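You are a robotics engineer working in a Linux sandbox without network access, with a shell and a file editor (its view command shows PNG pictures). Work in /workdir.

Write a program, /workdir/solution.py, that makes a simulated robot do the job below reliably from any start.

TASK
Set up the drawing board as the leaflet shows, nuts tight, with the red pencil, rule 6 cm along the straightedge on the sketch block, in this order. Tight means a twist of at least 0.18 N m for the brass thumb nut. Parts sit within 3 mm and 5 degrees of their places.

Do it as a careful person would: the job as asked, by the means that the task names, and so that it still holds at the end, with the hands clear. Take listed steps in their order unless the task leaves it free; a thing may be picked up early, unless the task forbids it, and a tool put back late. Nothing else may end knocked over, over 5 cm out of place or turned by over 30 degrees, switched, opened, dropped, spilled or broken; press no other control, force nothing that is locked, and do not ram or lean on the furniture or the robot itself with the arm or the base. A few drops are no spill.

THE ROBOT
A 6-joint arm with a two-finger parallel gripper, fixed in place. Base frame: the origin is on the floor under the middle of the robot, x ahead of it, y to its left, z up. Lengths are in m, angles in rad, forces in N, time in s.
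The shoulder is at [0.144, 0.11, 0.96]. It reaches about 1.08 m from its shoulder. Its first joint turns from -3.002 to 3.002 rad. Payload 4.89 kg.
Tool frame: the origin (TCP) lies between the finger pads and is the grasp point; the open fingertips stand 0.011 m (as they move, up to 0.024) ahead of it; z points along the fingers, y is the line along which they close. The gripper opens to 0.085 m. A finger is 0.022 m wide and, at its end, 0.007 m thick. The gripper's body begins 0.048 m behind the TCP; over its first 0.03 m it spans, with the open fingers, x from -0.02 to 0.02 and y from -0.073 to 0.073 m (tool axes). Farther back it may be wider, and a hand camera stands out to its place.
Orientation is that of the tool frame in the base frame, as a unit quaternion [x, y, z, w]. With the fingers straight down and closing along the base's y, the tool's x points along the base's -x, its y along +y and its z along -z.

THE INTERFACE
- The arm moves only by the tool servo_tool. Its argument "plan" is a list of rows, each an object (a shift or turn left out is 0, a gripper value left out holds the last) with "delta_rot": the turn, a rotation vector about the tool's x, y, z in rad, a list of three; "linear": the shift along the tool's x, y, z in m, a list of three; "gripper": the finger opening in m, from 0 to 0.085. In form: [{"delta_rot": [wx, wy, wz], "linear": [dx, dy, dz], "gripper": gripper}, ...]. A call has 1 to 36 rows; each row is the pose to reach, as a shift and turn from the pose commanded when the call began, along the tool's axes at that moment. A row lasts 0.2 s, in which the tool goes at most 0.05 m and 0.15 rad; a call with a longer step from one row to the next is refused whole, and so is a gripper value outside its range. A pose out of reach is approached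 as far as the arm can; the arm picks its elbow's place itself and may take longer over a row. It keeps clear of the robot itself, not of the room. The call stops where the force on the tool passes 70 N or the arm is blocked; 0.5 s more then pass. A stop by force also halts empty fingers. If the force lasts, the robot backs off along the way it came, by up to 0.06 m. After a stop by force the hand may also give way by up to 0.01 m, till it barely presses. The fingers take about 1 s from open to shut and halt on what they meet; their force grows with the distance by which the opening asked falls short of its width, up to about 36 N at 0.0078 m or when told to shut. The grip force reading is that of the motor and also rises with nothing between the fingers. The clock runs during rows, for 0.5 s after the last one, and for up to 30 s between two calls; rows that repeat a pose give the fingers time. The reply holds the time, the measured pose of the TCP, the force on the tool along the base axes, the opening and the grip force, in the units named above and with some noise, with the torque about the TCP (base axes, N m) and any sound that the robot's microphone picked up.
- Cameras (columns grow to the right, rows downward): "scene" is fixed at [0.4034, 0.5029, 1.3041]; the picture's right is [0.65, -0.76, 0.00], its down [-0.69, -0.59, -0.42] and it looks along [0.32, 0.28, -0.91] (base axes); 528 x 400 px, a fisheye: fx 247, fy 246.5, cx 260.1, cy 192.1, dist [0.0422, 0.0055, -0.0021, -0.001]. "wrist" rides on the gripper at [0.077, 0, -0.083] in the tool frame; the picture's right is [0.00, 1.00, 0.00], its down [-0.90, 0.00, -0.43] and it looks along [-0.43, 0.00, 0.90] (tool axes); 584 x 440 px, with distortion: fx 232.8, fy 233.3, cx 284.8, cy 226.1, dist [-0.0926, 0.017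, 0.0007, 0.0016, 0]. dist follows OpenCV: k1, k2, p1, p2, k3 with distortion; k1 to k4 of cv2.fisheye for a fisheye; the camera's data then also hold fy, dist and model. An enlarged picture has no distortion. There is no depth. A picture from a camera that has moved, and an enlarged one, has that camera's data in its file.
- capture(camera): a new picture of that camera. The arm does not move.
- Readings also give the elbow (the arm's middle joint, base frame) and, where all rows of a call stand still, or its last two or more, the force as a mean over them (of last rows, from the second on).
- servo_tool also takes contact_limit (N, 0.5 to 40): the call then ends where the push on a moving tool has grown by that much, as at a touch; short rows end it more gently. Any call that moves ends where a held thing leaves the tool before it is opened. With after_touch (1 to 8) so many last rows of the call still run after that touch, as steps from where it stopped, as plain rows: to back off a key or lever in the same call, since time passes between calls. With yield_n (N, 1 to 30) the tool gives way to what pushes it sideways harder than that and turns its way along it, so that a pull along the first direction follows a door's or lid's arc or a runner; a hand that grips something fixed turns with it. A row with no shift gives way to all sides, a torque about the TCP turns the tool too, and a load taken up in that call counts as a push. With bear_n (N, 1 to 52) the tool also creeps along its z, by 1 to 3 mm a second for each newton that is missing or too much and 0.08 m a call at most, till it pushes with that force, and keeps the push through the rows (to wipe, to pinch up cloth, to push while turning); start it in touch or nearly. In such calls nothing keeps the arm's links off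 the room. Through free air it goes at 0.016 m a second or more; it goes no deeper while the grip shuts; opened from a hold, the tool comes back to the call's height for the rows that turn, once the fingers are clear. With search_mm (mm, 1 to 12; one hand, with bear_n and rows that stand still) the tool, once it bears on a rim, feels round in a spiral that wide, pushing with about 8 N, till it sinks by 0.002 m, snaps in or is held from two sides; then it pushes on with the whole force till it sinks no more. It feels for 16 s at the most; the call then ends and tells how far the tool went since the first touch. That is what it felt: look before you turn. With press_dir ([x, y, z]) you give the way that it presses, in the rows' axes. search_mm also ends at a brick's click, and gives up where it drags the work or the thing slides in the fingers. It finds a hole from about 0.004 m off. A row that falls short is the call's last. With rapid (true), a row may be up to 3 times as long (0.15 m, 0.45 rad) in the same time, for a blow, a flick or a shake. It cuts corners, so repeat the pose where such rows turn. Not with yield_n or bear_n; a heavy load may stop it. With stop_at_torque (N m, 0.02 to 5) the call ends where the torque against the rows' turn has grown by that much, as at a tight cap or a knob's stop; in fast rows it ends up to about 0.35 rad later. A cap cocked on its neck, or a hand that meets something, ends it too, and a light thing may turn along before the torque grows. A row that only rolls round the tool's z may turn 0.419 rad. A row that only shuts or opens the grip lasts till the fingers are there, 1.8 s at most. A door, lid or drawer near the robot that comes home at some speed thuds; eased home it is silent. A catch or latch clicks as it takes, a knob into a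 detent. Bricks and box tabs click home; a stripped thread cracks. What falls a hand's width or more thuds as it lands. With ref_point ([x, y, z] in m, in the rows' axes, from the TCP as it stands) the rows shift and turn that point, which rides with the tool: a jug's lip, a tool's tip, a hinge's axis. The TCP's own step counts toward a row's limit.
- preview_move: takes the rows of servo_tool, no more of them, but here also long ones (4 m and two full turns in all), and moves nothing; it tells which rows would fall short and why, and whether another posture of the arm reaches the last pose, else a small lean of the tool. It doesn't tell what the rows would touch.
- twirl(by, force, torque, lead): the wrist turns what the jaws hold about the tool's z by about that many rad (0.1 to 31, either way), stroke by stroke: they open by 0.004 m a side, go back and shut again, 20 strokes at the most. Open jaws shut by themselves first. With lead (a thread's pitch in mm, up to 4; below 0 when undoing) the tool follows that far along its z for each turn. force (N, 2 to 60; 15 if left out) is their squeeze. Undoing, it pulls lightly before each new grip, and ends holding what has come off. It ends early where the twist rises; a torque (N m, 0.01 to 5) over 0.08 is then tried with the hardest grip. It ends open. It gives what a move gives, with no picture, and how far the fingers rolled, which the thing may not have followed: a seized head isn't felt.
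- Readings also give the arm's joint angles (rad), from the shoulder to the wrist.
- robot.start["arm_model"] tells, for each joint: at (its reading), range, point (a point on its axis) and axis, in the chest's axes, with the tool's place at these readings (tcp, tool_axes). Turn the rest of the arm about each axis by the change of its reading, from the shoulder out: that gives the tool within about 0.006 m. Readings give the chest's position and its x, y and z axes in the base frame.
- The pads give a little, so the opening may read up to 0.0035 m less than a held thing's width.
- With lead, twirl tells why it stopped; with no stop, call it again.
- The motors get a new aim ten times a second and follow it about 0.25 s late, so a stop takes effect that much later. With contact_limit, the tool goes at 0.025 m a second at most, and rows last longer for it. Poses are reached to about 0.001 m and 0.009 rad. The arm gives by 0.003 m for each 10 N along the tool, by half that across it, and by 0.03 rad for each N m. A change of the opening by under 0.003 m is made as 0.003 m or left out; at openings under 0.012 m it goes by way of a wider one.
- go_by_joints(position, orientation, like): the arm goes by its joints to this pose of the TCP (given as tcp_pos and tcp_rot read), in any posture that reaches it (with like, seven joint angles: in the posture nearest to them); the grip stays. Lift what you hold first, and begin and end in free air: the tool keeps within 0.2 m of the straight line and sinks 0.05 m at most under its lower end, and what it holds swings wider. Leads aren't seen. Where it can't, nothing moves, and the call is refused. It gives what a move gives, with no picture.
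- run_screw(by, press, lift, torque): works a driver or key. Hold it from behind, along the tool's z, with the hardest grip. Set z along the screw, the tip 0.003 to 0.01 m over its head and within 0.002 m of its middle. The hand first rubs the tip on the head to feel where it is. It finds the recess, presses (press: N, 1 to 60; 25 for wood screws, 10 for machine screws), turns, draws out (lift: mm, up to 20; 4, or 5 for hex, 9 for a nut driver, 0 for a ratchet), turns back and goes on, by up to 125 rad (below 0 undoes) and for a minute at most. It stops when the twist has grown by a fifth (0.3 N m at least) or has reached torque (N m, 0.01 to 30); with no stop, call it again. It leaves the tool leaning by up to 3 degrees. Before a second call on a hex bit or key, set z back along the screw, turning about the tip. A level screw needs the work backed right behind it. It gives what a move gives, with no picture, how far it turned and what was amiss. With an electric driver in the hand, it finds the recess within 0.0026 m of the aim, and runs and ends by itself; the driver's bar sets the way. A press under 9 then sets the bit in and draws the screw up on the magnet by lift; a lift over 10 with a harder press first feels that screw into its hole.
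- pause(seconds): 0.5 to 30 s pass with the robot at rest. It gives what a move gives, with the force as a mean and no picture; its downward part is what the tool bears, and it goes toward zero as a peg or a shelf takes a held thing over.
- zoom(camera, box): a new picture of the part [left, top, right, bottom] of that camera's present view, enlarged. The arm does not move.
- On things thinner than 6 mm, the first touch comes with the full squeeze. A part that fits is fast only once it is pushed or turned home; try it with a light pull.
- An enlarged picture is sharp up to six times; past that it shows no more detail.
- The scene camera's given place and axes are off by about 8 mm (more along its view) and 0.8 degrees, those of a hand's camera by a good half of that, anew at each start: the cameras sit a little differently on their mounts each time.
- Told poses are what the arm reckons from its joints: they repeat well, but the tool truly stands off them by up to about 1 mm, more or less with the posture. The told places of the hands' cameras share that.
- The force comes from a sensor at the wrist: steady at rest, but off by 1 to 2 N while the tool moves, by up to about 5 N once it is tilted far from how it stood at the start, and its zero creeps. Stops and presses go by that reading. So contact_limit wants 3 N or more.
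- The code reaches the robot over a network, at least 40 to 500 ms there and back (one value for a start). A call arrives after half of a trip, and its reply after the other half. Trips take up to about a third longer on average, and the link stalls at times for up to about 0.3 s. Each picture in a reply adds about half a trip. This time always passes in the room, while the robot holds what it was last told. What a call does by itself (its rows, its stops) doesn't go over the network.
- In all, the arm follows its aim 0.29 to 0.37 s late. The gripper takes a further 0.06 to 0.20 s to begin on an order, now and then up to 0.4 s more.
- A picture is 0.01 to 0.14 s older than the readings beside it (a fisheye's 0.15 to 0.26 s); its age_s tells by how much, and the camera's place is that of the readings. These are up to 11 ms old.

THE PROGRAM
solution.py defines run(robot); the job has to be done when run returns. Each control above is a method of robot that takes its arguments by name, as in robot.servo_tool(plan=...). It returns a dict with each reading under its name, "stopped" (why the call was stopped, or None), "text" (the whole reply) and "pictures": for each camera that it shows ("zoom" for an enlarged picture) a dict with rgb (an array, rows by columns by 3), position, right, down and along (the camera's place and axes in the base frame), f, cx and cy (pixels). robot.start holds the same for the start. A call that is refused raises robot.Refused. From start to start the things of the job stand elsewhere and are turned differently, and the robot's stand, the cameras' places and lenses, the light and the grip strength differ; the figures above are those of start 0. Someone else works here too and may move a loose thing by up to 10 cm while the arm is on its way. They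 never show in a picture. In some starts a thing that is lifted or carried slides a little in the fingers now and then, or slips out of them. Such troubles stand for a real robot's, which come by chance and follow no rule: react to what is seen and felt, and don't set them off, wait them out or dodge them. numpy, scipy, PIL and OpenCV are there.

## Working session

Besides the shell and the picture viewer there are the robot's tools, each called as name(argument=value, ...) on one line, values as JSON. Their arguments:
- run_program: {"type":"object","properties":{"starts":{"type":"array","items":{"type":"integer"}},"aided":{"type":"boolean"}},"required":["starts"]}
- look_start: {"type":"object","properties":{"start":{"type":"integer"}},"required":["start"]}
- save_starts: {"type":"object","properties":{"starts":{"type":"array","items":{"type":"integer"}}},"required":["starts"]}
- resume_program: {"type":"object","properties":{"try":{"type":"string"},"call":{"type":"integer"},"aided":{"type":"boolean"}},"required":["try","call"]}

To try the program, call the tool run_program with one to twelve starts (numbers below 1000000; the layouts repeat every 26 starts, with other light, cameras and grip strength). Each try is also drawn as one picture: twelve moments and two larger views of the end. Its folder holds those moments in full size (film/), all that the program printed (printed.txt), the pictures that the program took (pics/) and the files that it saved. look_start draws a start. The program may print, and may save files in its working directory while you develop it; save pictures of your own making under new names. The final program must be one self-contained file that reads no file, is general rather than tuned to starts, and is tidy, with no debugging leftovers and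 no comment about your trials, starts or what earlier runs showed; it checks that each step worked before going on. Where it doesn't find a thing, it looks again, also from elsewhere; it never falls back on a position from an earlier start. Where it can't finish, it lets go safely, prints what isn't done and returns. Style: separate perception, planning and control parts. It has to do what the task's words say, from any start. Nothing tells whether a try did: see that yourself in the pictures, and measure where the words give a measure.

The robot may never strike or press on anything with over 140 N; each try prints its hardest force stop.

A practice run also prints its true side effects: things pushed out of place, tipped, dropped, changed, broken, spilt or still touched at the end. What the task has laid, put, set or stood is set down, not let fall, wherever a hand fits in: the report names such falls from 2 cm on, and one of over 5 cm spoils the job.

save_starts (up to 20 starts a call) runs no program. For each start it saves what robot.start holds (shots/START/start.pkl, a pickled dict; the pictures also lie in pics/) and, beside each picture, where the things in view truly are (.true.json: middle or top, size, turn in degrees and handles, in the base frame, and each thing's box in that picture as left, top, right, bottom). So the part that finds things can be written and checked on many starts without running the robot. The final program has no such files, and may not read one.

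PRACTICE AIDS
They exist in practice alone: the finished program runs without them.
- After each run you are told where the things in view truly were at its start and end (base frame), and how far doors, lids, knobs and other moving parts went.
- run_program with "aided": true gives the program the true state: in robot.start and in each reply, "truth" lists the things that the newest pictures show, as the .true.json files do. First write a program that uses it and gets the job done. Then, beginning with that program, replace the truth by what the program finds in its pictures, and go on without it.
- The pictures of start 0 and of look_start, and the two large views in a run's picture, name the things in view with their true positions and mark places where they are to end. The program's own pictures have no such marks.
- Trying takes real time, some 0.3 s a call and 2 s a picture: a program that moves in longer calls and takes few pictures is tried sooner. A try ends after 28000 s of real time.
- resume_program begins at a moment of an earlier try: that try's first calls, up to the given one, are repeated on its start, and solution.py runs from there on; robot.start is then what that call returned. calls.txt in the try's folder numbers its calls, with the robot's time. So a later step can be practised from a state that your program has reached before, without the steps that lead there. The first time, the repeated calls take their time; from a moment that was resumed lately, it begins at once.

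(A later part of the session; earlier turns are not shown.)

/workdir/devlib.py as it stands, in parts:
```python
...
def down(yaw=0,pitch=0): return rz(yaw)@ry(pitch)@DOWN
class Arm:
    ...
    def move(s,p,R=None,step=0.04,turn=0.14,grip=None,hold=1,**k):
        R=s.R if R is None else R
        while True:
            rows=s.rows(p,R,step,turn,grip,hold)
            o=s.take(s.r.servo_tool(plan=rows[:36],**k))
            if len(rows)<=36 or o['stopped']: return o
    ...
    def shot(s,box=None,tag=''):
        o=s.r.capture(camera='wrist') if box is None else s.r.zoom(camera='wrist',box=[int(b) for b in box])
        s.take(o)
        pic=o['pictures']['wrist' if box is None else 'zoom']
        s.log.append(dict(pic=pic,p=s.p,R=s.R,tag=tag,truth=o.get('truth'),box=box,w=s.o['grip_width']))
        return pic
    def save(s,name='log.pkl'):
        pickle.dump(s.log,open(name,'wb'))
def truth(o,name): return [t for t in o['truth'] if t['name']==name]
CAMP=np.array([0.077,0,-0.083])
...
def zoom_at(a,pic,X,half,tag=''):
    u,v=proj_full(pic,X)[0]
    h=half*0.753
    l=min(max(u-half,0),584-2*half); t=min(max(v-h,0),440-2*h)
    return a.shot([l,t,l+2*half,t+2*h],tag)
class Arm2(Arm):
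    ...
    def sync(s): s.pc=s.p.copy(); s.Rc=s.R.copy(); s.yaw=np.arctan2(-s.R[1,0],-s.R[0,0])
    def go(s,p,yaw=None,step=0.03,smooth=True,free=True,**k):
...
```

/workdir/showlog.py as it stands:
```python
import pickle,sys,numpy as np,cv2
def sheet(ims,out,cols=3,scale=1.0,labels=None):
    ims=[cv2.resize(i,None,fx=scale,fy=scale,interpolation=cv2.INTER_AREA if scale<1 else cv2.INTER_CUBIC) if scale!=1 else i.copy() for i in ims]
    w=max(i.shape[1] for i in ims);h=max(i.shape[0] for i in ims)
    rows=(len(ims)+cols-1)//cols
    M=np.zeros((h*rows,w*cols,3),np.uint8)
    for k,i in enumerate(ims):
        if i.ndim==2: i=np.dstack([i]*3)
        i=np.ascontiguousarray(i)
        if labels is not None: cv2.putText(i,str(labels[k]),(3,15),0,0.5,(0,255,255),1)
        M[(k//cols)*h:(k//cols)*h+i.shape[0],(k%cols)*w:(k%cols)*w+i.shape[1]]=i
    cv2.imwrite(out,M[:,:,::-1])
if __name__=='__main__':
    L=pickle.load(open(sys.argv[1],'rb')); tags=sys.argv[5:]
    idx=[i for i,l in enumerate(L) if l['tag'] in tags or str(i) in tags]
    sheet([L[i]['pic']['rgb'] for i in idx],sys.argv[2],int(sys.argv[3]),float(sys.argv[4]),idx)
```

resume_program(try="007_start8", call=19, aided=true)

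```text
start 8: the program ran to its end; ended at 131 s after 58 calls; force stops 0; side effects: none; picture: runs/009_start8/film.png
truly, at the start (base frame, m): sketch block middle [0.61, 0.487, 0.747], turned -109.0 degrees; steel straightedge middle [0.722, 0.24, 0.757], turned -90.0 degrees; brass peg middle [0.553, 0.07, 0.761], turned -38.0 degrees; brass peg middle [0.646, 0.04, 0.761], turned -82.0 degrees; brass thumb nut middle [0.49, 0.073, 0.746], turned -112.0 degrees; brass thumb nut middle [0.6, -0.057, 0.746], turned 85.0 degrees; red pencil middle [0.678, 0.02, 0.815], turned -90.0 degrees; beech drawing board middle [0.565, 0.24, 0.762], turned -90.0 degrees; ruling kit board middle [0.6, 0.27, 0.762], turned -90.0 degrees
truly, at the end (base frame, m): sketch block middle [0.577, 0.241, 0.767], turned -90.0 degrees; steel straightedge middle [0.722, 0.24, 0.757], turned -89.0 degrees; brass peg middle [0.545, 0.343, 0.766], turned -41.0 degrees; brass peg middle [0.646, 0.04, 0.761], turned -83.0 degrees; brass thumb nut middle [0.49, 0.073, 0.746], turned -112.0 degrees; brass thumb nut middle [0.6, -0.057, 0.746], turned 85.0 degrees; red pencil middle [0.521, 0.27, 0.865], turned -89.0 degrees; beech drawing board middle [0.565, 0.24, 0.762], turned -90.0 degrees; ruling kit board middle [0.6, 0.27, 0.762], turned -90.0 degrees; drawing board leaflet middle [0.882, 0.283, 0.863], turned -90.0 degrees
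th: 0.0108 | grasp_force: 23.0
STOP stopped in row 14: the force on the tool changed by as much as was asked; the co
## pen down | time: 120.5 | tcp_pos: [0.5207, 0.21, 0.8705] | tcp_rot: [-0.009, 1.0, 0.001, 0.001] | wrist_force: [0.3, 0.2, 0.8] | ft_torque: [0.01, 0.01, 0.01] | grip_width: 0.0108 | grasp_force: 22.5 | stopped in row 14: the force on the tool changed by as much as was asked; the commanded pose now lies on the r
## draw | time: 123.6 | tcp_pos: [0.521, 0.2293, 0.8705] | tcp_rot: [-0.009, 1.0, -0.002, 0.0] | wrist_force: [-0.1, -1.3, 2.6] | ft_torque: [-0.09, 0.02, 0.0] | grip_width: 0.0108 | grasp_force: 23.0
## draw | time: 126.6 | tcp_pos: [0.5203, 0.2493, 0.8704] | tcp_rot: [-0.009, 1.0, -0.002, 0.001] | wrist_force: [-0.1, -1.0, 2.8] | ft_torque: [-0.09, -0.01, 0.0] | grip_width: 0.0108 | grasp_force: 22.9
## draw | time: 129.5 | tcp_pos: [0.5202, 0.2694, 0.8704] | tcp_rot: [-0.009, 1.0, -0.003, 0.001] | wrist_force: [-0.3, -2.1, 5.5] | ft_torque: [-0.2, 0.06, -0.01] | grip_width: 0.0108 | grasp_force: 22.6
[{'name': 'sketch block', 'centre': [0.577, 0.241, 0.767], 'size': [0.16, 0.17, 0.016], 'yaw': -90.0, 'tilt': 0, 'foot_top_z': [0.759, 0.775]}, {'name': 'steel straightedge', 'centre': [0.722, 0.24, 0.757], 'size': [0.232, 0.044, 0.02], 'yaw': -89.0, 'tilt': 0, 'foot_top_z': [0.747, 0.767]}, {'name': 'brass peg', 'centre': [0.545, 0.343, 0.766], 'size': [0.015, 0.015, 0.045], 'yaw': -41.0, 'tilt': 0, 'foot_top_z': [0.744, 0.789]}, {'name': 'brass peg', 'centre': [0.646, 0.04, 0.761], 'size': [0.015, 0.015, 0.045], 'yaw': -83.0, 'tilt': 0, 'foot_top_z': [0.739, 0.784]}, {'name': 'brass thumb nut', 'centre': [0.49, 0.073, 0.746], 'size': [0.026, 0.026, 0.015], 'yaw': -112.0, 'tilt': 0, 'foot_top_z': [0.739, 0.754]}, {'name': 'brass thumb nut', 'centre':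 [0.6, -0.057, 0.746], 'size': [0.026, 0.026, 0.015], 'yaw': 85.0, 'tilt': 0, 'foot_top_z': [0.739, 0.754]}, {'name': 'red pencil', 'centre': [0.521, 0.27, 0.865], 'size': [0.011, 0.011, 0.145], 'yaw': -89.0, 'tilt': 1, 'foot_top_z': [0.792, 0.938]}, {'name': 'beech drawing board', 'centre': [0.565, 0.24, 0.762], 'size': [0.25, 0.22, 0.047], 'yaw': -90.0, 'tilt': 0, 'foot_top_z': [0.739, 0.786]}, {'name': 'ruling kit board', 'centre': [0.6, 0.27, 0.762], 'size': [0.66, 0.32, 0.064], 'yaw': -90.0, 'tilt': 0, 'foot_top_z': [0.73, 0.794]}, {'name': 'drawing board leaflet', 'centre': [0.882, 0.283, 0.863], 'size': [0.42, 0.193, 0.265], 'yaw': -90.0, 'tilt': 0, 'foot_top_z': [0.73, 0.995]}]
```

```bash
cd /workdir; cut -c1-380 runs/009_start8/printed.txt | head -22;  python3 showlog.py runs/009_start8/log.pkl tmp/a.png 6 0.55 v
```

```text
## grip se | time: 41.1 | tcp_pos: [0.7224, 0.24, 0.7774] | tcp_rot: [0.707, 0.708, -0.002, 0.0] | wrist_force: [0.1, 0.6, 0.5] | mean force: [0.14, 0.48, 0.67] | ft_torque: [0.01, 0.0, 0.0] | grip_width: 0.014 | grasp_force: 22.6
STOP stopped in row 6: the held thing left the tool; the commanded pose is now the me
## lift | time: 44.4 | tcp_pos: [0.7221, 0.2401, 0.8353] | tcp_rot: [0.707, 0.708, -0.002, -0.001] | wrist_force: [-0.3, 0.5, -0.1] | mean force: [-0.15, 0.29, -0.09] | ft_torque: [-0.06, -0.04, -0.01] | grip_width: 0.0 | grasp_force: 18.8
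## se down | time: 52.5 | tcp_pos: [0.545, 0.2401, 0.7903] | tcp_rot: [0.707, 0.708, -0.001, -0.001] | wrist_force: [-0.1, 0.2, 0.7] | ft_torque: [-0.03, 0.0, -0.02] | grip_width: 0.0 | grasp_force: 18.9
## grip peg | time: 63.6 | tcp_pos: [0.5532, 0.0699, 0.7939] | tcp_rot: [0.001, 1.0, 0.001, 0.002] | wrist_force: [0.1, 0.3, 0.5] | mean force: [-0.01, 0.2, 0.59] | ft_torque: [-0.02, 0.0, 0.0] | grip_width: 0.0148 | grasp_force: 23.0
## peg down | time: 77.1 | tcp_pos: [0.5452, 0.3432, 0.8] | tcp_rot: [0.001, 1.0, 0.001, 0.002] | wrist_force: [0.1, 0.5, 0.4] | ft_torque: [-0.09, 0.02, 0.01] | grip_width: 0.0148 | grasp_force: 22.6
## bear | time: 94.7 | tcp_pos: [0.5459, 0.3437, 0.7948] | tcp_rot: [-0.008, 1.0, 0.0, 0.0] | wrist_force: [-1.2, -0.7, 7.8] | mean force: [-0.13, -0.53, 7.51] | ft_torque: [-0.05, 0.1, 0.0] | grip_width: 0.0148 | grasp_force: 22.9 | the tool went since the first touch: [0.0002, 0.0004, -0.0038]
[{'name': 'brass peg', 'centre': [0.545, 0.343, 0.766], 'size': [0.015, 0.015, 0.045], 'yaw': -41.0, 'tilt': 0, 'foot_top_z': [0.744, 0.789]}, {'name': 'brass peg', 'centre': [0.646, 0.04, 0.761], 'size': [0.015, 0.015, 0.045], 'yaw': -83.0, 'tilt': 0, 'foot_top_z': [0.739, 0.784]}] [{'name': 'steel straightedge', 'centre': [0.722, 0.24, 0.757], 'size': [0.232, 0.044, 0.02], 'y
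## grip pen | time: 107.4 | tcp_pos: [0.6777, 0.0183, 0.8496] | tcp_rot: [-0.009, 1.0, 0.002, 0.0] | wrist_force: [0.1, 1.9, 0.6] | mean force: [0.18, 1.23, 0.65] | ft_torque: [-0.01, 0.01, 0.02] | grip_width: 0.0108 | grasp_force: 23.0
STOP stopped in row 14: the force on the tool changed by as much as was asked; the co
## pen down | time: 120.5 | tcp_pos: [0.5207, 0.21, 0.8705] | tcp_rot: [-0.009, 1.0, 0.001, 0.001] | wrist_force: [0.3, 0.2, 0.8] | ft_torque: [0.01, 0.01, 0.01] | grip_width: 0.0108 | grasp_force: 22.5 | stopped in row 14: the force on the tool changed by as much as was asked; the commanded pose now lies on the r
## draw | time: 123.6 | tcp_pos: [0.521, 0.2293, 0.8705] | tcp_rot: [-0.009, 1.0, -0.002, 0.0] | wrist_force: [-0.1, -1.3, 2.6] | ft_torque: [-0.09, 0.02, 0.0] | grip_width: 0.0108 | grasp_force: 23.0
## draw | time: 126.6 | tcp_pos: [0.5203, 0.2493, 0.8704] | tcp_rot: [-0.009, 1.0, -0.002, 0.001] | wrist_force: [-0.1, -1.0, 2.8] | ft_torque: [-0.09, -0.01, 0.0] | grip_width: 0.0108 | grasp_force: 22.9
## draw | time: 129.5 | tcp_pos: [0.5202, 0.2694, 0.8704] | tcp_rot: [-0.009, 1.0, -0.003, 0.001] | wrist_force: [-0.3, -2.1, 5.5] | ft_torque: [-0.2, 0.06, -0.01] | grip_width: 0.0108 | grasp_force: 22.6
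[{'name': 'sketch block', 'centre': [0.577, 0.241, 0.767], 'size': [0.16, 0.17, 0.016], 'yaw': -90.0, 'tilt': 0, 'foot_top_z': [0.759, 0.775]}, {'name': 'steel straightedge', 'centre': [0.722, 0.24, 0.757], 'size': [0.232, 0.044, 0.02], 'yaw': -89.0, 'tilt': 0, 'foot_top_z': [0.747, 0.767]}, {'name': 'brass peg', 'centre': [0.545, 0.343, 0.766], 'size': [0.015, 0.015, 0.045], '
```

View /workdir/tmp/a.png

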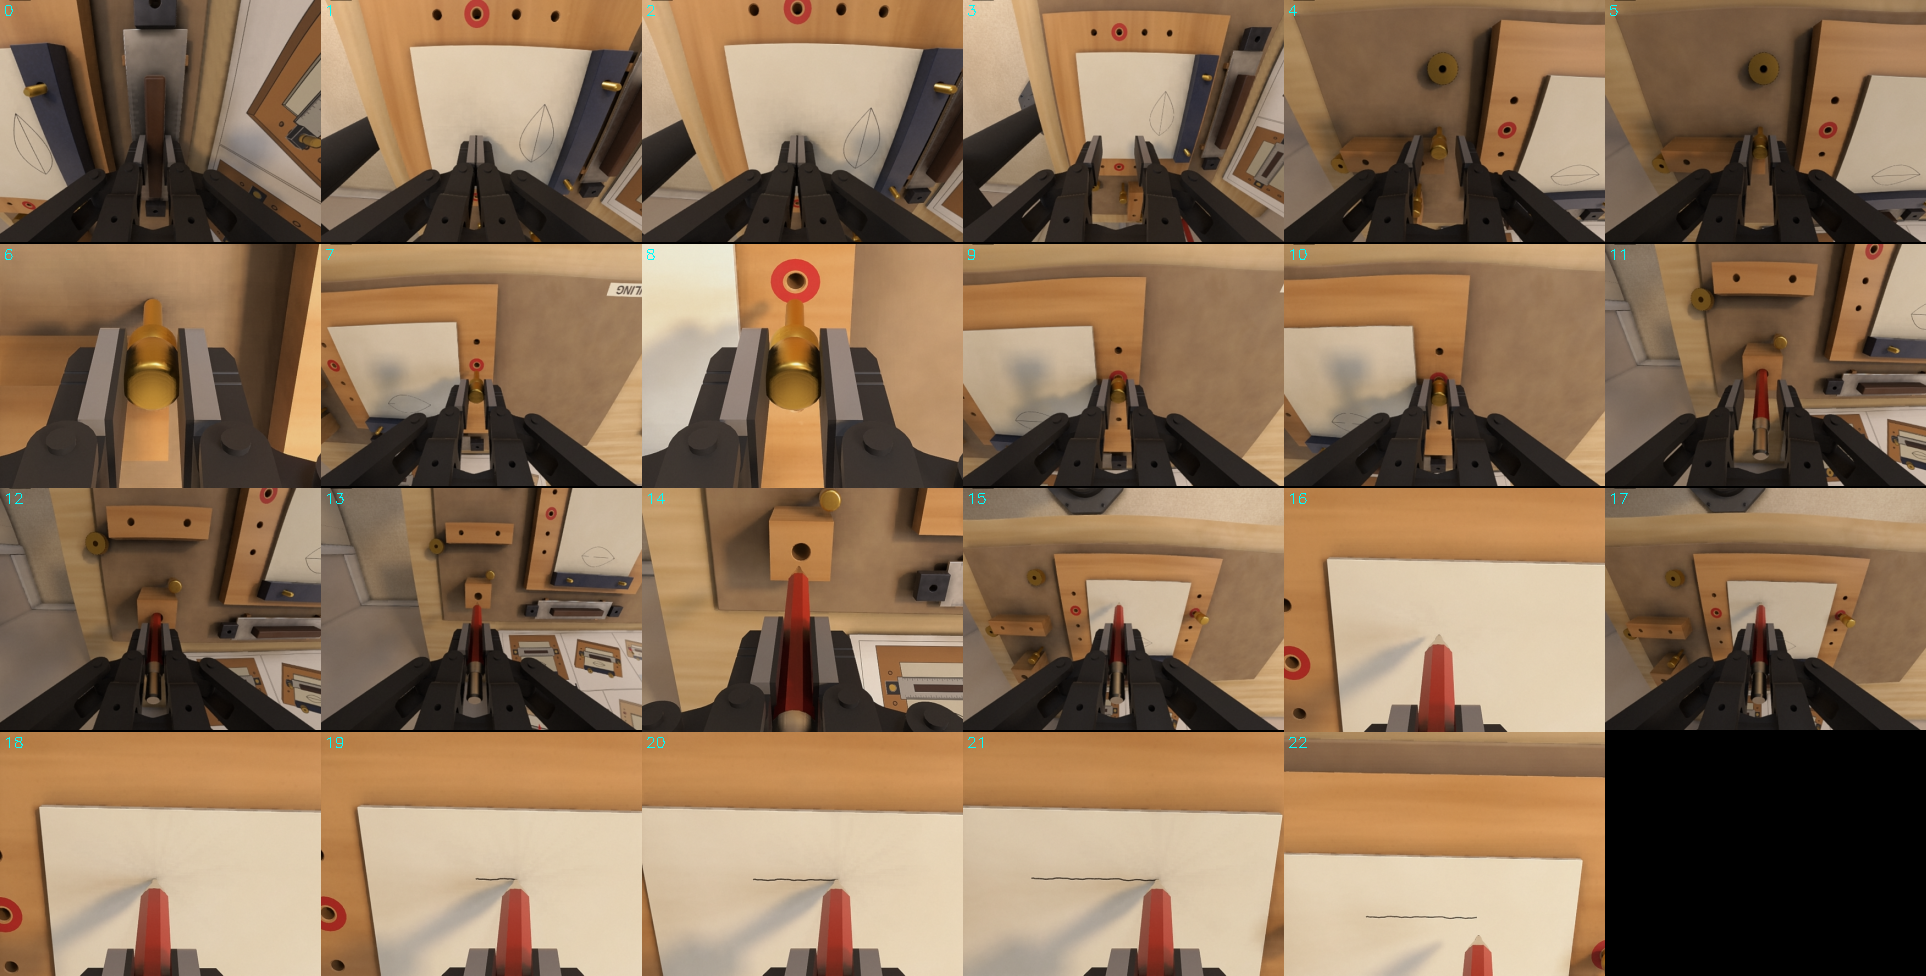

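```bash
cd /workdir; cat > exp.py <<'E'
def run(robot):
    a=Arm2(robot)
    a.go([0.55,0.25,1.08],0,step=0.045); a.shot(tag='over')
    se=np.array(truth(a.log[-1],'steel straightedge')[0]['centre'])
    B=se-[0.157,0,0]; B[2]=0.759
    def stand(cam,yaw,pitch=0):
        R=down(yaw,pitch); p=np.array(cam)-R@CAMP
        if pitch==0: a.go(p,yaw,step=0.045)
        else: a.move(p,R); a.sync()
        return a.shot(tag='full')
    C=B+[-0.02,0,0]
    for yaw,pitch,d in [(0,0,[-0.05,0,0.30]),(0,-0.4,[-0.12,0,0.25]),(0,0.4,[0.03,0,0.25]),(1.5,0,[0,-0.03,0.27]),(-1.5,0,[0,0.03,0.27])]:
        pic=stand(C+d,yaw,pitch); a.log[-1]['tag']='cal'
        zoom_at(a,pic,C,140,'calz')
    pic=stand(B+[-0.06,0.22,0.27],0); a.log[-1]['tag']='blk'
    blk=truth(a.log[-1],'sketch block')[0]; zoom_at(a,pic,blk['centre'],120,'blkz')
    for yaw,d in [(0,[-0.07,-0.22,0.26]),(-1.2,[0.02,-0.12,0.26]),(1.2,[0.02,-0.32,0.26])]:
        pic=stand(B+d,yaw); a.log[-1]['tag']='parts'; T=a.log[-1]
        for t in truth(T,'brass peg')+truth(T,'brass thumb nut'):
            zoom_at(a,pic,t['centre'],49,'partz')
    a.save()
E
cat devlib.py exp.py > solution.py
```

```text
(no output)
```

run_program(starts=[1,2,3,4,5,6,7,8,9,10,11,12], aided=true)

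```text
start 1: the program crashed; ended at 14 s after 12 calls; force stops 0; side effects: none; picture: runs/010_start1/film.png
truly, at the start (base frame, m): sketch block middle [0.686, 0.519, 0.747], turned -171.0 degrees; steel straightedge middle [0.872, 0.24, 0.757], turned -90.0 degrees; brass peg middle [0.706, -0.068, 0.752], turned 179.0 degrees; brass peg middle [0.895, -0.037, 0.761], turned 73.0 degrees; brass thumb nut middle [0.797, -0.035, 0.746], turned 30.0 degrees; brass thumb nut middle [0.767, 0.08, 0.746], turned 111.0 degrees; red pencil middle [0.828, 0.02, 0.815], turned -90.0 degrees
truly, at the end (base frame, m): sketch block middle [0.686, 0.519, 0.747], turned -171.0 degrees; steel straightedge middle [0.872, 0.24, 0.757], turned -90.0 degrees; brass peg middle [0.706, -0.068, 0.752], turned 179.0 degrees; brass thumb nut middle [0.797, -0.035, 0.746], turned 30.0 degrees; brass thumb nut middle [0.767, 0.08, 0.746], turned 111.0 degrees; red pencil middle [0.828, 0.02, 0.815], turned -90.0 degrees; beech drawing board middle [0.715, 0.24, 0.762], turned -90.0 degrees; ruling kit board middle [0.75, 0.27, 0.762], turned -90.0 degrees; drawing board leaflet middle [1.033, 0.282, 0.863], turned -89.0 degrees
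Traceback (most recent call last):
  File "solution.py", line 87, in run
    pic=stand(C+d,yaw,pitch); a.log[-1]['tag']='cal'
  File "solution.py", line 82, in stand
    if pitch==0: a.go(p,yaw,step=0.045)
                 ~~~~^^^^^^^^^^^^^^^^^^
  File "solution.py", line 66, in go
    o=s.take(s.r.servo_tool(plan=rows,**k)); s.pc,s.Rc=ch[-1]
             ~~~~~~~~~~~~~~^^^^^^^^^^^^^^^
Refused: row 1 steps farther than a row can; nothing moved

start 2: the program crashed; ended at 8 s after 12 calls; force stops 0; side effects: none; picture: runs/010_start2/film.png
truly, at the start (base frame, m): sketch block middle [0.585, 0.623, 0.747], turned 12.0 degrees; steel straightedge middle [0.722, 0.34, 0.757], turned -90.0 degrees; brass peg middle [0.626, 0.146, 0.761], turned 66.0 degrees; brass peg middle [0.464, 0.127, 0.761], turned 39.0 degrees; brass thumb nut middle [0.725, 0.088, 0.746], turned 68.0 degrees; brass thumb nut middle [0.539, 0.172, 0.746], turned 119.0 degrees; red pencil middle [0.678, 0.12, 0.815], turned -90.0 degrees; beech drawing board middle [0.565, 0.34, 0.762], turned -90.0 degrees
truly, at the end (base frame, m): sketch block middle [0.585, 0.623, 0.747], turned 12.0 degrees; steel straightedge middle [0.722, 0.34, 0.757], turned -90.0 degrees; brass peg middle [0.626, 0.146, 0.761], turned 66.0 degrees; brass peg middle [0.464, 0.127, 0.761], turned 39.0 degrees; brass thumb nut middle [0.725, 0.088, 0.746], turned 68.0 degrees; brass thumb nut middle [0.539, 0.172, 0.746], turned 119.0 degrees; red pencil middle [0.678, 0.12, 0.815], turned -90.0 degrees; beech drawing board middle [0.565, 0.34, 0.762], turned -90.0 degrees; ruling kit board middle [0.6, 0.37, 0.762], turned -90.0 degrees; drawing board leaflet middle [0.878, 0.355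, 0.863], turned -91.0 degrees
Traceback (most recent call last):
  File "solution.py", line 87, in run
    pic=stand(C+d,yaw,pitch); a.log[-1]['tag']='cal'
  File "solution.py", line 82, in stand
    if pitch==0: a.go(p,yaw,step=0.045)
                 ~~~~^^^^^^^^^^^^^^^^^^
  File "solution.py", line 66, in go
    o=s.take(s.r.servo_tool(plan=rows,**k)); s.pc,s.Rc=ch[-1]
             ~~~~~~~~~~~~~~^^^^^^^^^^^^^^^
Refused: row 1 steps farther than a row can; nothing moved

start 3: the program crashed; ended at 15 s after 12 calls; force stops 0; side effects: none; picture: runs/010_start3/film.png
truly, at the start (base frame, m): sketch block middle [0.668, 0.62, 0.747], turned -59.0 degrees; steel straightedge middle [0.872, 0.34, 0.757], turned -90.0 degrees; red pencil middle [0.828, 0.12, 0.815], turned -90.0 degrees
truly, at the end (base frame, m): sketch block middle [0.668, 0.62, 0.747], turned -59.0 degrees; steel straightedge middle [0.872, 0.34, 0.757], turned -90.0 degrees; brass peg middle [0.758, 0.169, 0.761], turned 47.0 degrees; brass peg middle [0.655, 0.156, 0.761], turned -121.0 degrees; brass thumb nut middle [0.761, 0.032, 0.742], turned 177.0 degrees; brass thumb nut middle [0.824, 0.03, 0.739], turned 86.0 degrees; red pencil middle [0.828, 0.12, 0.815], turned -90.0 degrees; beech drawing board middle [0.715, 0.34, 0.762], turned -90.0 degrees; ruling kit board middle [0.75, 0.37, 0.762], turned -90.0 degrees; drawing board leaflet middle [1.032, 0.352, 0.863], turned -90.0 degrees
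Traceback (most recent call last):
  File "solution.py", line 87, in run
    pic=stand(C+d,yaw,pitch); a.log[-1]['tag']='cal'
  File "solution.py", line 82, in stand
    if pitch==0: a.go(p,yaw,step=0.045)
                 ~~~~^^^^^^^^^^^^^^^^^^
  File "solution.py", line 66, in go
    o=s.take(s.r.servo_tool(plan=rows,**k)); s.pc,s.Rc=ch[-1]
             ~~~~~~~~~~~~~~^^^^^^^^^^^^^^^
Refused: row 1 steps farther than a row can; nothing moved

start 4: the program crashed; ended at 13 s after 12 calls; force stops 0; side effects: none; picture: runs/010_start4/film.png
truly, at the start (base frame, m): sketch block middle [0.705, 0.594, 0.747], turned -99.0 degrees; steel straightedge middle [0.872, 0.29, 0.757], turned -90.0 degrees; brass peg middle [0.871, 0.105, 0.761], turned 21.0 degrees; brass peg middle [0.788, 0.015, 0.761], turned -147.0 degrees; brass thumb nut middle [0.621, -0.005, 0.746], turned -164.0 degrees; brass thumb nut middle [0.885, 0.019, 0.746], turned 179.0 degrees; red pencil middle [0.828, 0.07, 0.815], turned -90.0 degrees; beech drawing board middle [0.715, 0.29, 0.762], turned -90.0 degrees; ruling kit board middle [0.75, 0.32, 0.762], turned -90.0 degrees
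truly, at the end (base frame, m): sketch block middle [0.705, 0.594, 0.747], turned -99.0 degrees; steel straightedge middle [0.872, 0.29, 0.757], turned -90.0 degrees; brass peg middle [0.788, 0.015, 0.761], turned -147.0 degrees; brass thumb nut middle [0.621, -0.005, 0.746], turned -164.0 degrees; brass thumb nut middle [0.885, 0.019, 0.746], turned 179.0 degrees; red pencil middle [0.828, 0.07, 0.815], turned -90.0 degrees; beech drawing board middle [0.715, 0.29, 0.762], turned -90.0 degrees; ruling kit board middle [0.75, 0.32, 0.762], turned -90.0 degrees; drawing board leaflet middle [1.027, 0.313, 0.863], turned -90.0 degrees
Traceback (most recent call last):
  File "solution.py", line 87, in run
    pic=stand(C+d,yaw,pitch); a.log[-1]['tag']='cal'
  File "solution.py", line 82, in stand
    if pitch==0: a.go(p,yaw,step=0.045)
                 ~~~~^^^^^^^^^^^^^^^^^^
  File "solution.py", line 66, in go
    o=s.take(s.r.servo_tool(plan=rows,**k)); s.pc,s.Rc=ch[-1]
             ~~~~~~~~~~~~~~^^^^^^^^^^^^^^^
Refused: row 1 steps farther than a row can; nothing moved

start 5: the program crashed; ended at 8 s after 12 calls; force stops 0; side effects: none; picture: runs/010_start5/film.png
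truly, at the start (base frame, m): sketch block middle [0.704, 0.471, 0.747], turned 87.0 degrees; steel straightedge middle [0.872, 0.24, 0.757], turned -90.0 degrees; brass peg middle [0.876, 0.073, 0.761], turned 41.0 degrees; brass peg middle [0.711, 0.087, 0.761], turned 95.0 degrees; brass thumb nut middle [0.666, -0.032, 0.746], turned 97.0 degrees; brass thumb nut middle [0.825, -0.038, 0.746], turned -139.0 degrees; red pencil middle [0.828, 0.02, 0.815], turned -90.0 degrees; beech drawing board middle [0.715, 0.24, 0.762], turned -90.0 degrees; ruling kit board middle [0.75, 0.27, 0.762], turned -90.0 degrees
truly, at the end (base frame, m): sketch block middle [0.704, 0.471, 0.747], turned 87.0 degrees; steel straightedge middle [0.872, 0.24, 0.757], turned -90.0 degrees; brass peg middle [0.876, 0.073, 0.761], turned 41.0 degrees; brass peg middle [0.711, 0.087, 0.761], turned 95.0 degrees; brass thumb nut middle [0.666, -0.032, 0.746], turned 97.0 degrees; brass thumb nut middle [0.825, -0.038, 0.746], turned -139.0 degrees; red pencil middle [0.828, 0.02, 0.815], turned -90.0 degrees; beech drawing board middle [0.715, 0.24, 0.762], turned -90.0 degrees; ruling kit board middle [0.75, 0.27, 0.762], turned -90.0 degrees; drawing board leaflet middle [1.028, 0.27, 0.863], turned -90.0 degrees
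Traceback (most recent call last):
  File "solution.py", line 87, in run
    pic=stand(C+d,yaw,pitch); a.log[-1]['tag']='cal'
  File "solution.py", line 82, in stand
    if pitch==0: a.go(p,yaw,step=0.045)
                 ~~~~^^^^^^^^^^^^^^^^^^
  File "solution.py", line 66, in go
    o=s.take(s.r.servo_tool(plan=rows,**k)); s.pc,s.Rc=ch[-1]
             ~~~~~~~~~~~~~~^^^^^^^^^^^^^^^
Refused: row 1 steps farther than a row can; nothing moved

start 6: the program crashed; ended at 12 s after 12 calls; force stops 0; side effects: none; picture: runs/010_start6/film.png
truly, at the start (base frame, m): sketch block middle [0.809, 0.461, 0.747], turned -101.0 degrees; steel straightedge middle [0.872, 0.19, 0.757], turned -90.0 degrees; brass peg middle [0.63, -0.001, 0.761], turned -142.0 degrees; brass peg middle [0.638, -0.108, 0.761], turned 36.0 degrees; brass thumb nut middle [0.786, -0.071, 0.746], turned -23.0 degrees; brass thumb nut middle [0.847, 0.038, 0.746], turned -100.0 degrees; red pencil middle [0.828, -0.03, 0.815], turned -90.0 degrees; beech drawing board middle [0.715, 0.19, 0.762], turned -90.0 degrees
truly, at the end (base frame, m): sketch block middle [0.809, 0.461, 0.747], turned -101.0 degrees; steel straightedge middle [0.872, 0.19, 0.757], turned -90.0 degrees; brass peg middle [0.63, -0.001, 0.761], turned -142.0 degrees; brass peg middle [0.638, -0.108, 0.761], turned 36.0 degrees; brass thumb nut middle [0.786, -0.071, 0.746], turned -23.0 degrees; brass thumb nut middle [0.847, 0.038, 0.746], turned -100.0 degrees; red pencil middle [0.828, -0.03, 0.815], turned -90.0 degrees; beech drawing board middle [0.715, 0.19, 0.762], turned -90.0 degrees; ruling kit board middle [0.75, 0.22, 0.762], turned -90.0 degrees; drawing board leaflet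 middle [1.033, 0.195, 0.863], turned -90.0 degrees
Traceback (most recent call last):
  File "solution.py", line 87, in run
    pic=stand(C+d,yaw,pitch); a.log[-1]['tag']='cal'
  File "solution.py", line 82, in stand
    if pitch==0: a.go(p,yaw,step=0.045)
                 ~~~~^^^^^^^^^^^^^^^^^^
  File "solution.py", line 66, in go
    o=s.take(s.r.servo_tool(plan=rows,**k)); s.pc,s.Rc=ch[-1]
             ~~~~~~~~~~~~~~^^^^^^^^^^^^^^^
Refused: row 1 steps farther than a row can; nothing moved

start 7: the program crashed; ended at 9 s after 12 calls; force stops 0; side effects: none; picture: runs/010_start7/film.png
truly, at the start (base frame, m): sketch block middle [0.639, 0.593, 0.747], turned -101.0 degrees; steel straightedge middle [0.772, 0.29, 0.757], turned -90.0 degrees; brass peg middle [0.492, 0.05, 0.761], turned 5.0 degrees; brass peg middle [0.741, 0.036, 0.761], turned 72.0 degrees; brass thumb nut middle [0.742, -0.021, 0.739], turned 142.0 degrees; brass thumb nut middle [0.65, -0.019, 0.741], turned -106.0 degrees; red pencil middle [0.728, 0.07, 0.815], turned -90.0 degrees; beech drawing board middle [0.615, 0.29, 0.762], turned -90.0 degrees; ruling kit board middle [0.65, 0.32, 0.762], turned -90.0 degrees
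truly, at the end (base frame, m): sketch block middle [0.639, 0.593, 0.747], turned -101.0 degrees; steel straightedge middle [0.772, 0.29, 0.757], turned -90.0 degrees; brass peg middle [0.492, 0.05, 0.761], turned 5.0 degrees; brass peg middle [0.741, 0.036, 0.761], turned 72.0 degrees; brass thumb nut middle [0.742, -0.021, 0.739], turned 142.0 degrees; brass thumb nut middle [0.65, -0.019, 0.741], turned -106.0 degrees; red pencil middle [0.728, 0.07, 0.815], turned -90.0 degrees; beech drawing board middle [0.615, 0.29, 0.762], turned -90.0 degrees; ruling kit board middle [0.65, 0.32, 0.762], turned -90.0 degrees; drawing board leaflet middle [0.923, 0.327, 0.863], turned -90.0 degrees
Traceback (most recent call last):
  File "solution.py", line 87, in run
    pic=stand(C+d,yaw,pitch); a.log[-1]['tag']='cal'
  File "solution.py", line 82, in stand
    if pitch==0: a.go(p,yaw,step=0.045)
                 ~~~~^^^^^^^^^^^^^^^^^^
  File "solution.py", line 66, in go
    o=s.take(s.r.servo_tool(plan=rows,**k)); s.pc,s.Rc=ch[-1]
             ~~~~~~~~~~~~~~^^^^^^^^^^^^^^^
Refused: row 1 steps farther than a row can; nothing moved

start 8: the program crashed; ended at 10 s after 12 calls; force stops 0; side effects: none; picture: runs/010_start8/film.png
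truly, at the start (base frame, m): sketch block middle [0.61, 0.487, 0.747], turned -109.0 degrees; steel straightedge middle [0.722, 0.24, 0.757], turned -90.0 degrees; brass peg middle [0.553, 0.07, 0.761], turned -38.0 degrees; brass peg middle [0.646, 0.04, 0.761], turned -82.0 degrees; brass thumb nut middle [0.49, 0.073, 0.746], turned -112.0 degrees; brass thumb nut middle [0.6, -0.057, 0.746], turned 85.0 degrees; red pencil middle [0.678, 0.02, 0.815], turned -90.0 degrees; beech drawing board middle [0.565, 0.24, 0.762], turned -90.0 degrees; ruling kit board middle [0.6, 0.27, 0.762], turned -90.0 degrees
truly, at the end (base frame, m): sketch block middle [0.61, 0.487, 0.747], turned -109.0 degrees; steel straightedge middle [0.722, 0.24, 0.757], turned -90.0 degrees; brass peg middle [0.553, 0.07, 0.761], turned -38.0 degrees; brass peg middle [0.646, 0.04, 0.761], turned -82.0 degrees; brass thumb nut middle [0.49, 0.073, 0.746], turned -112.0 degrees; brass thumb nut middle [0.6, -0.057, 0.746], turned 85.0 degrees; red pencil middle [0.678, 0.02, 0.815], turned -90.0 degrees; beech drawing board middle [0.565, 0.24, 0.762], turned -90.0 degrees; ruling kit board middle [0.6, 0.27, 0.762], turned -90.0 degrees; drawing board leaflet middle [0.882, 0.283, 0.863], turned -90.0 degrees
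Traceback (most recent call last):
  File "solution.py", line 87, in run
    pic=stand(C+d,yaw,pitch); a.log[-1]['tag']='cal'
  File "solution.py", line 82, in stand
    if pitch==0: a.go(p,yaw,step=0.045)
                 ~~~~^^^^^^^^^^^^^^^^^^
  File "solution.py", line 66, in go
    o=s.take(s.r.servo_tool(plan=rows,**k)); s.pc,s.Rc=ch[-1]
             ~~~~~~~~~~~~~~^^^^^^^^^^^^^^^
Refused: row 1 steps farther than a row can; nothing moved

start 9: the program crashed; ended at 11 s after 12 calls; force stops 0; side effects: none; picture: runs/010_start9/film.png
truly, at the start (base frame, m): sketch block middle [0.809, 0.619, 0.747], turned -90.0 degrees; steel straightedge middle [0.872, 0.34, 0.757], turned -90.0 degrees; brass peg middle [0.892, 0.05, 0.761], turned -93.0 degrees; brass peg middle [0.605, 0.124, 0.761], turned -33.0 degrees; brass thumb nut middle [0.687, 0.044, 0.746], turned 170.0 degrees; brass thumb nut middle [0.795, 0.058, 0.746], turned 113.0 degrees; red pencil middle [0.828, 0.12, 0.815], turned -90.0 degrees
truly, at the end (base frame, m): sketch block middle [0.809, 0.619, 0.747], turned -90.0 degrees; steel straightedge middle [0.872, 0.34, 0.757], turned -90.0 degrees; brass peg middle [0.892, 0.05, 0.761], turned -93.0 degrees; brass peg middle [0.605, 0.124, 0.761], turned -33.0 degrees; brass thumb nut middle [0.687, 0.044, 0.746], turned 170.0 degrees; brass thumb nut middle [0.795, 0.058, 0.746], turned 113.0 degrees; red pencil middle [0.828, 0.12, 0.815], turned -90.0 degrees; beech drawing board middle [0.715, 0.34, 0.762], turned -90.0 degrees; ruling kit board middle [0.75, 0.37, 0.762], turned -90.0 degrees; drawing board leaflet middle [1.028, 0.37, 0.863], turned -90.0 degrees
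Traceback (most recent call last):
  File "solution.py", line 87, in run
    pic=stand(C+d,yaw,pitch); a.log[-1]['tag']='cal'
  File "solution.py", line 82, in stand
    if pitch==0: a.go(p,yaw,step=0.045)
                 ~~~~^^^^^^^^^^^^^^^^^^
  File "solution.py", line 66, in go
    o=s.take(s.r.servo_tool(plan=rows,**k)); s.pc,s.Rc=ch[-1]
             ~~~~~~~~~~~~~~^^^^^^^^^^^^^^^
Refused: row 1 steps farther than a row can; nothing moved

start 10: the program crashed; ended at 11 s after 12 calls; force stops 0; side effects: none; picture: runs/010_start10/film.png
truly, at the start (base frame, m): sketch block middle [0.715, 0.531, 0.747], turned 178.0 degrees; steel straightedge middle [0.872, 0.24, 0.757], turned -90.0 degrees; brass peg middle [0.778, -0.012, 0.761], turned -72.0 degrees; brass peg middle [0.619, -0.071, 0.752], turned 34.0 degrees; brass thumb nut middle [0.816, -0.074, 0.737], turned -74.0 degrees; brass thumb nut middle [0.887, 0.089, 0.746], turned -85.0 degrees; red pencil middle [0.828, 0.02, 0.815], turned -90.0 degrees
truly, at the end (base frame, m): sketch block middle [0.715, 0.531, 0.747], turned 178.0 degrees; steel straightedge middle [0.872, 0.24, 0.757], turned -90.0 degrees; brass peg middle [0.778, -0.012, 0.761], turned -72.0 degrees; brass peg middle [0.619, -0.071, 0.752], turned 34.0 degrees; brass thumb nut middle [0.816, -0.074, 0.737], turned -74.0 degrees; brass thumb nut middle [0.887, 0.089, 0.746], turned -85.0 degrees; red pencil middle [0.828, 0.02, 0.815], turned -90.0 degrees; beech drawing board middle [0.715, 0.24, 0.762], turned -90.0 degrees; ruling kit board middle [0.75, 0.27, 0.762], turned -90.0 degrees; drawing board leaflet middle [1.028, 0.27, 0.863], turned -90.0 degrees
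Traceback (most recent call last):
  File "solution.py", line 87, in run
    pic=stand(C+d,yaw,pitch); a.log[-1]['tag']='cal'
  File "solution.py", line 82, in stand
    if pitch==0: a.go(p,yaw,step=0.045)
                 ~~~~^^^^^^^^^^^^^^^^^^
  File "solution.py", line 66, in go
    o=s.take(s.r.servo_tool(plan=rows,**k)); s.pc,s.Rc=ch[-1]
             ~~~~~~~~~~~~~~^^^^^^^^^^^^^^^
Refused: row 1 steps farther than a row can; nothing moved

start 11: the program crashed; ended at 9 s after 12 calls; force stops 0; side effects: none; picture: runs/010_start11/film.png
truly, at the start (base frame, m): sketch block middle [0.63, 0.495, 0.747], turned -90.0 degrees; steel straightedge middle [0.772, 0.24, 0.757], turned -90.0 degrees; brass peg middle [0.8, -0.044, 0.761], turned -61.0 degrees; brass peg middle [0.79, -0.004, 0.761], turned -69.0 degrees; brass thumb nut middle [0.583, -0.009, 0.746], turned 13.0 degrees; brass thumb nut middle [0.496, 0.025, 0.746], turned 171.0 degrees; red pencil middle [0.728, 0.02, 0.815], turned -90.0 degrees; beech drawing board middle [0.615, 0.24, 0.762], turned -90.0 degrees
truly, at the end (base frame, m): sketch block middle [0.63, 0.495, 0.747], turned -90.0 degrees; steel straightedge middle [0.772, 0.24, 0.757], turned -90.0 degrees; brass peg middle [0.8, -0.044, 0.761], turned -61.0 degrees; brass thumb nut middle [0.583, -0.009, 0.746], turned 13.0 degrees; brass thumb nut middle [0.496, 0.025, 0.746], turned 171.0 degrees; red pencil middle [0.728, 0.02, 0.815], turned -90.0 degrees; beech drawing board middle [0.615, 0.24, 0.762], turned -90.0 degrees; ruling kit board middle [0.65, 0.27, 0.762], turned -90.0 degrees; drawing board leaflet middle [0.928, 0.27, 0.863], turned -90.0 degrees
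Traceback (most recent call last):
  File "solution.py", line 87, in run
    pic=stand(C+d,yaw,pitch); a.log[-1]['tag']='cal'
  File "solution.py", line 82, in stand
    if pitch==0: a.go(p,yaw,step=0.045)
                 ~~~~^^^^^^^^^^^^^^^^^^
  File "solution.py", line 66, in go
    o=s.take(s.r.servo_tool(plan=rows,**k)); s.pc,s.Rc=ch[-1]
             ~~~~~~~~~~~~~~^^^^^^^^^^^^^^^
Refused: row 1 steps farther than a row can; nothing moved

start 12: the program crashed; ended at 14 s after 12 calls; force stops 0; side effects: none; picture: runs/010_start12/film.png
truly, at the start (base frame, m): sketch block middle [0.568, 0.681, 0.747], turned -177.0 degrees; steel straightedge middle [0.772, 0.39, 0.757], turned -90.0 degrees; brass peg middle [0.599, 0.203, 0.761], turned 138.0 degrees; brass thumb nut middle [0.481, 0.188, 0.741], turned 112.0 degrees; brass thumb nut middle [0.69, 0.206, 0.746], turned 119.0 degrees; red pencil middle [0.728, 0.17, 0.815], turned -90.0 degrees
truly, at the end (base frame, m): sketch block middle [0.568, 0.681, 0.747], turned -177.0 degrees; steel straightedge middle [0.772, 0.39, 0.757], turned -90.0 degrees; brass peg middle [0.541, 0.091, 0.761], turned -3.0 degrees; brass peg middle [0.599, 0.203, 0.761], turned 138.0 degrees; brass thumb nut middle [0.481, 0.188, 0.741], turned 112.0 degrees; brass thumb nut middle [0.69, 0.206, 0.746], turned 119.0 degrees; red pencil middle [0.728, 0.17, 0.815], turned -90.0 degrees; beech drawing board middle [0.615, 0.39, 0.762], turned -90.0 degrees; ruling kit board middle [0.65, 0.42, 0.762], turned -90.0 degrees; drawing board leaflet middle [0.93, 0.486, 0.863], turned -90.0 degrees
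Traceback (most recent call last):
  File "solution.py", line 87, in run
    pic=stand(C+d,yaw,pitch); a.log[-1]['tag']='cal'
  File "solution.py", line 82, in stand
    if pitch==0: a.go(p,yaw,step=0.045)
                 ~~~~^^^^^^^^^^^^^^^^^^
  File "solution.py", line 66, in go
    o=s.take(s.r.servo_tool(plan=rows,**k)); s.pc,s.Rc=ch[-1]
             ~~~~~~~~~~~~~~^^^^^^^^^^^^^^^
Refused: row 1 steps farther than a row can; nothing moved
```

```bash
cd /workdir; mkdir -p src; rm -rf runs/010_*; cat > src/a_head.py <<'E'
"""Sets up the drawing board as its leaflet shows and rules a line on the sketch block.

The parts of this file: geometry, perception (pictures to poses), planning (poses to
grasps and paths), control (moves and touches) and the job itself.
Lengths are in m, angles in rad, forces in N. A pose is a 4 x 4 matrix in the base frame.
"""
import itertools

import cv2
import numpy as np
from scipy import ndimage
from scipy.optimize import least_squares, minimize
from scipy.spatial.transform import Rotation

# ======================================================================================
# Geometry
# ======================================================================================

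EX, EY, UP = np.eye(3)
FINGERS_DOWN = np.diag([-1.0, 1.0, -1.0])


class Trouble(Exception):
    """A step did not go as planned."""


def unit(v):
    v = np.asarray(v, float)
    return v / np.maximum(np.linalg.norm(v, axis=-1, keepdims=True), 1e-12)


def rot(vector):
    return Rotation.from_rotvec(np.array(vector, float)).as_matrix()


def rotvec(matrix):
    return Rotation.from_matrix(np.array(matrix)).as_rotvec()


def wrap(angle):
    return (angle + np.pi) % (2 * np.pi) - np.pi


def angle_between(a, b):
    return float(np.arccos(np.clip(unit(a) @ unit(b), -1, 1)))


def swing(a, b):
    """The smallest turn that takes direction a to direction b."""
    axis = np.cross(a, b)
    if np.linalg.norm(axis) < 1e-9:
        axis = np.cross(a, EX if abs(unit(a)[0]) < 0.9 else EY)
    return rot(unit(axis) * angle_between(a, b))


def pose(position=(0, 0, 0), turn=None):
    T = np.eye(4)
    T[:3, 3] = position
    if turn is not None:
        T[:3, :3] = turn
    return T


def level_pose(position, yaw):
    return pose(position, rot(UP * yaw))


def inverse(T):
    return pose(-T[:3, :3].T @ T[:3, 3], T[:3, :3].T)


def apply(T, points):
    return np.asarray(points, float) @ T[:3, :3].T + T[:3, 3]


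def shifted(T, by):
    return pose(T[:3, 3] + by, T[:3, :3])


def heading(T):
    return float(np.arctan2(T[1, 0], T[0, 0]))


def lean(T):
    """The angle between a thing's own z and the vertical."""
    return angle_between(T[:3, 2], UP)


def tool_turn(yaw, tilt=(0, 0, 0)):
    """Fingers down, turned by yaw about the vertical, then tilted by a level rotation vector."""
    return rot(tilt) @ rot(UP * yaw) @ FINGERS_DOWN


def yaw_and_tilt(turn):
    tilt = swing(-UP, turn[:, 2])
    return heading(tilt.T @ turn @ FINGERS_DOWN), rotvec(tilt)
E
cat > src/survey_arm.py <<'E'
class Arm:
    def __init__(s, robot):
        s.robot=robot; s.read(robot.start); s.aim=s.pose.copy(); s.log=[]
    def read(s,o):
        s.o=o; s.pose=pose(o['tcp_pos'],Rotation.from_quat(o['tcp_rot']).as_matrix()); s.q=o['joint angles']; return o
    def go(s,T,step=0.045):
        y0,t0=yaw_and_tilt(s.aim[:3,:3]); y1,t1=yaw_and_tilt(T[:3,:3]); p0=s.aim[:3,3].copy()
        n=max(1,int(np.ceil(max(np.linalg.norm(T[:3,3]-p0)/step,(abs(y1-y0)+np.linalg.norm(t1-t0))/0.14))))
        P=[pose(p0+(T[:3,3]-p0)*t,tool_turn(y0+(y1-y0)*t,t0+(t1-t0)*t)) for t in np.arange(1,n+1)/n]
        for j in range(0,n,20):
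            D=[inverse(s.aim)@Q for Q in P[j:j+20]]
            o=s.read(s.robot.servo_tool(plan=[dict(linear=list(d[:3,3]),delta_rot=list(rotvec(d[:3,:3]))) for d in D]))
            s.aim=P[j:j+20][-1]
            if o['stopped'] or np.linalg.norm(s.aim[:3,3]-s.pose[:3,3])>0.002: s.aim=s.pose.copy()
    def shot(s,box=None,tag=''):
        o=s.robot.capture(camera='wrist') if box is None else s.robot.zoom(camera='wrist',box=[int(b) for b in box])
        pic=o['pictures']['wrist' if box is None else 'zoom']
        s.log.append(dict(pic=pic,T=s.pose,tag=tag,truth=o.get('truth'),box=box,w=s.o['grip_width']))
        return pic
E
cat > exp.py <<'E'
import pickle
def run(robot):
    a=Arm(robot)
    a.go(pose([0.55,0.25,1.08],tool_turn(0))); a.shot(tag='over')
    se=np.array(truth(a.log[-1],'steel straightedge')[0]['centre'])
    B=se-[0.157,0,0]; B[2]=0.759
    def stand(cam,yaw,pitch=0):
        R=tool_turn(yaw,[0,pitch,0]); a.go(pose(np.array(cam)-R@CAMP,R))
        return a.shot(tag='full')
    C=B+[-0.02,0,0]
    for yaw,pitch,d in [(0,0,[-0.05,0,0.30]),(0,-0.4,[-0.12,0,0.25]),(0,0.3,[0.0,0,0.25]),(1.5,0,[0,-0.03,0.27]),(-1.5,0,[0,0.03,0.27])]:
        pic=stand(C+d,yaw,pitch); a.log[-1]['tag']='cal'
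        zoom_at(a,pic,C,140,'calz')
    pic=stand(B+[-0.06,0.22,0.27],0,-0.15); a.log[-1]['tag']='blk'
    blk=truth(a.log[-1],'sketch block')[0]; zoom_at(a,pic,blk['centre'],120,'blkz')
    for yaw,d in [(0,[-0.07,-0.22,0.26]),(-1.2,[0.02,-0.12,0.26]),(1.2,[0.02,-0.32,0.26])]:
        pic=stand(B+d,yaw); a.log[-1]['tag']='parts'; T=a.log[-1]
        for t in truth(T,'brass peg')+truth(T,'brass thumb nut'):
            zoom_at(a,pic,t['centre'],49,'partz')
    pickle.dump(a.log,open('log.pkl','wb'))
E
(cat src/a_head.py; sed -n '/^def truth/,/^class Arm2/p' devlib.py | grep -v '^class Arm2'; cat src/survey_arm.py exp.py) > solution.py; python3 -c "import solution"
```

```text
(no output)
```

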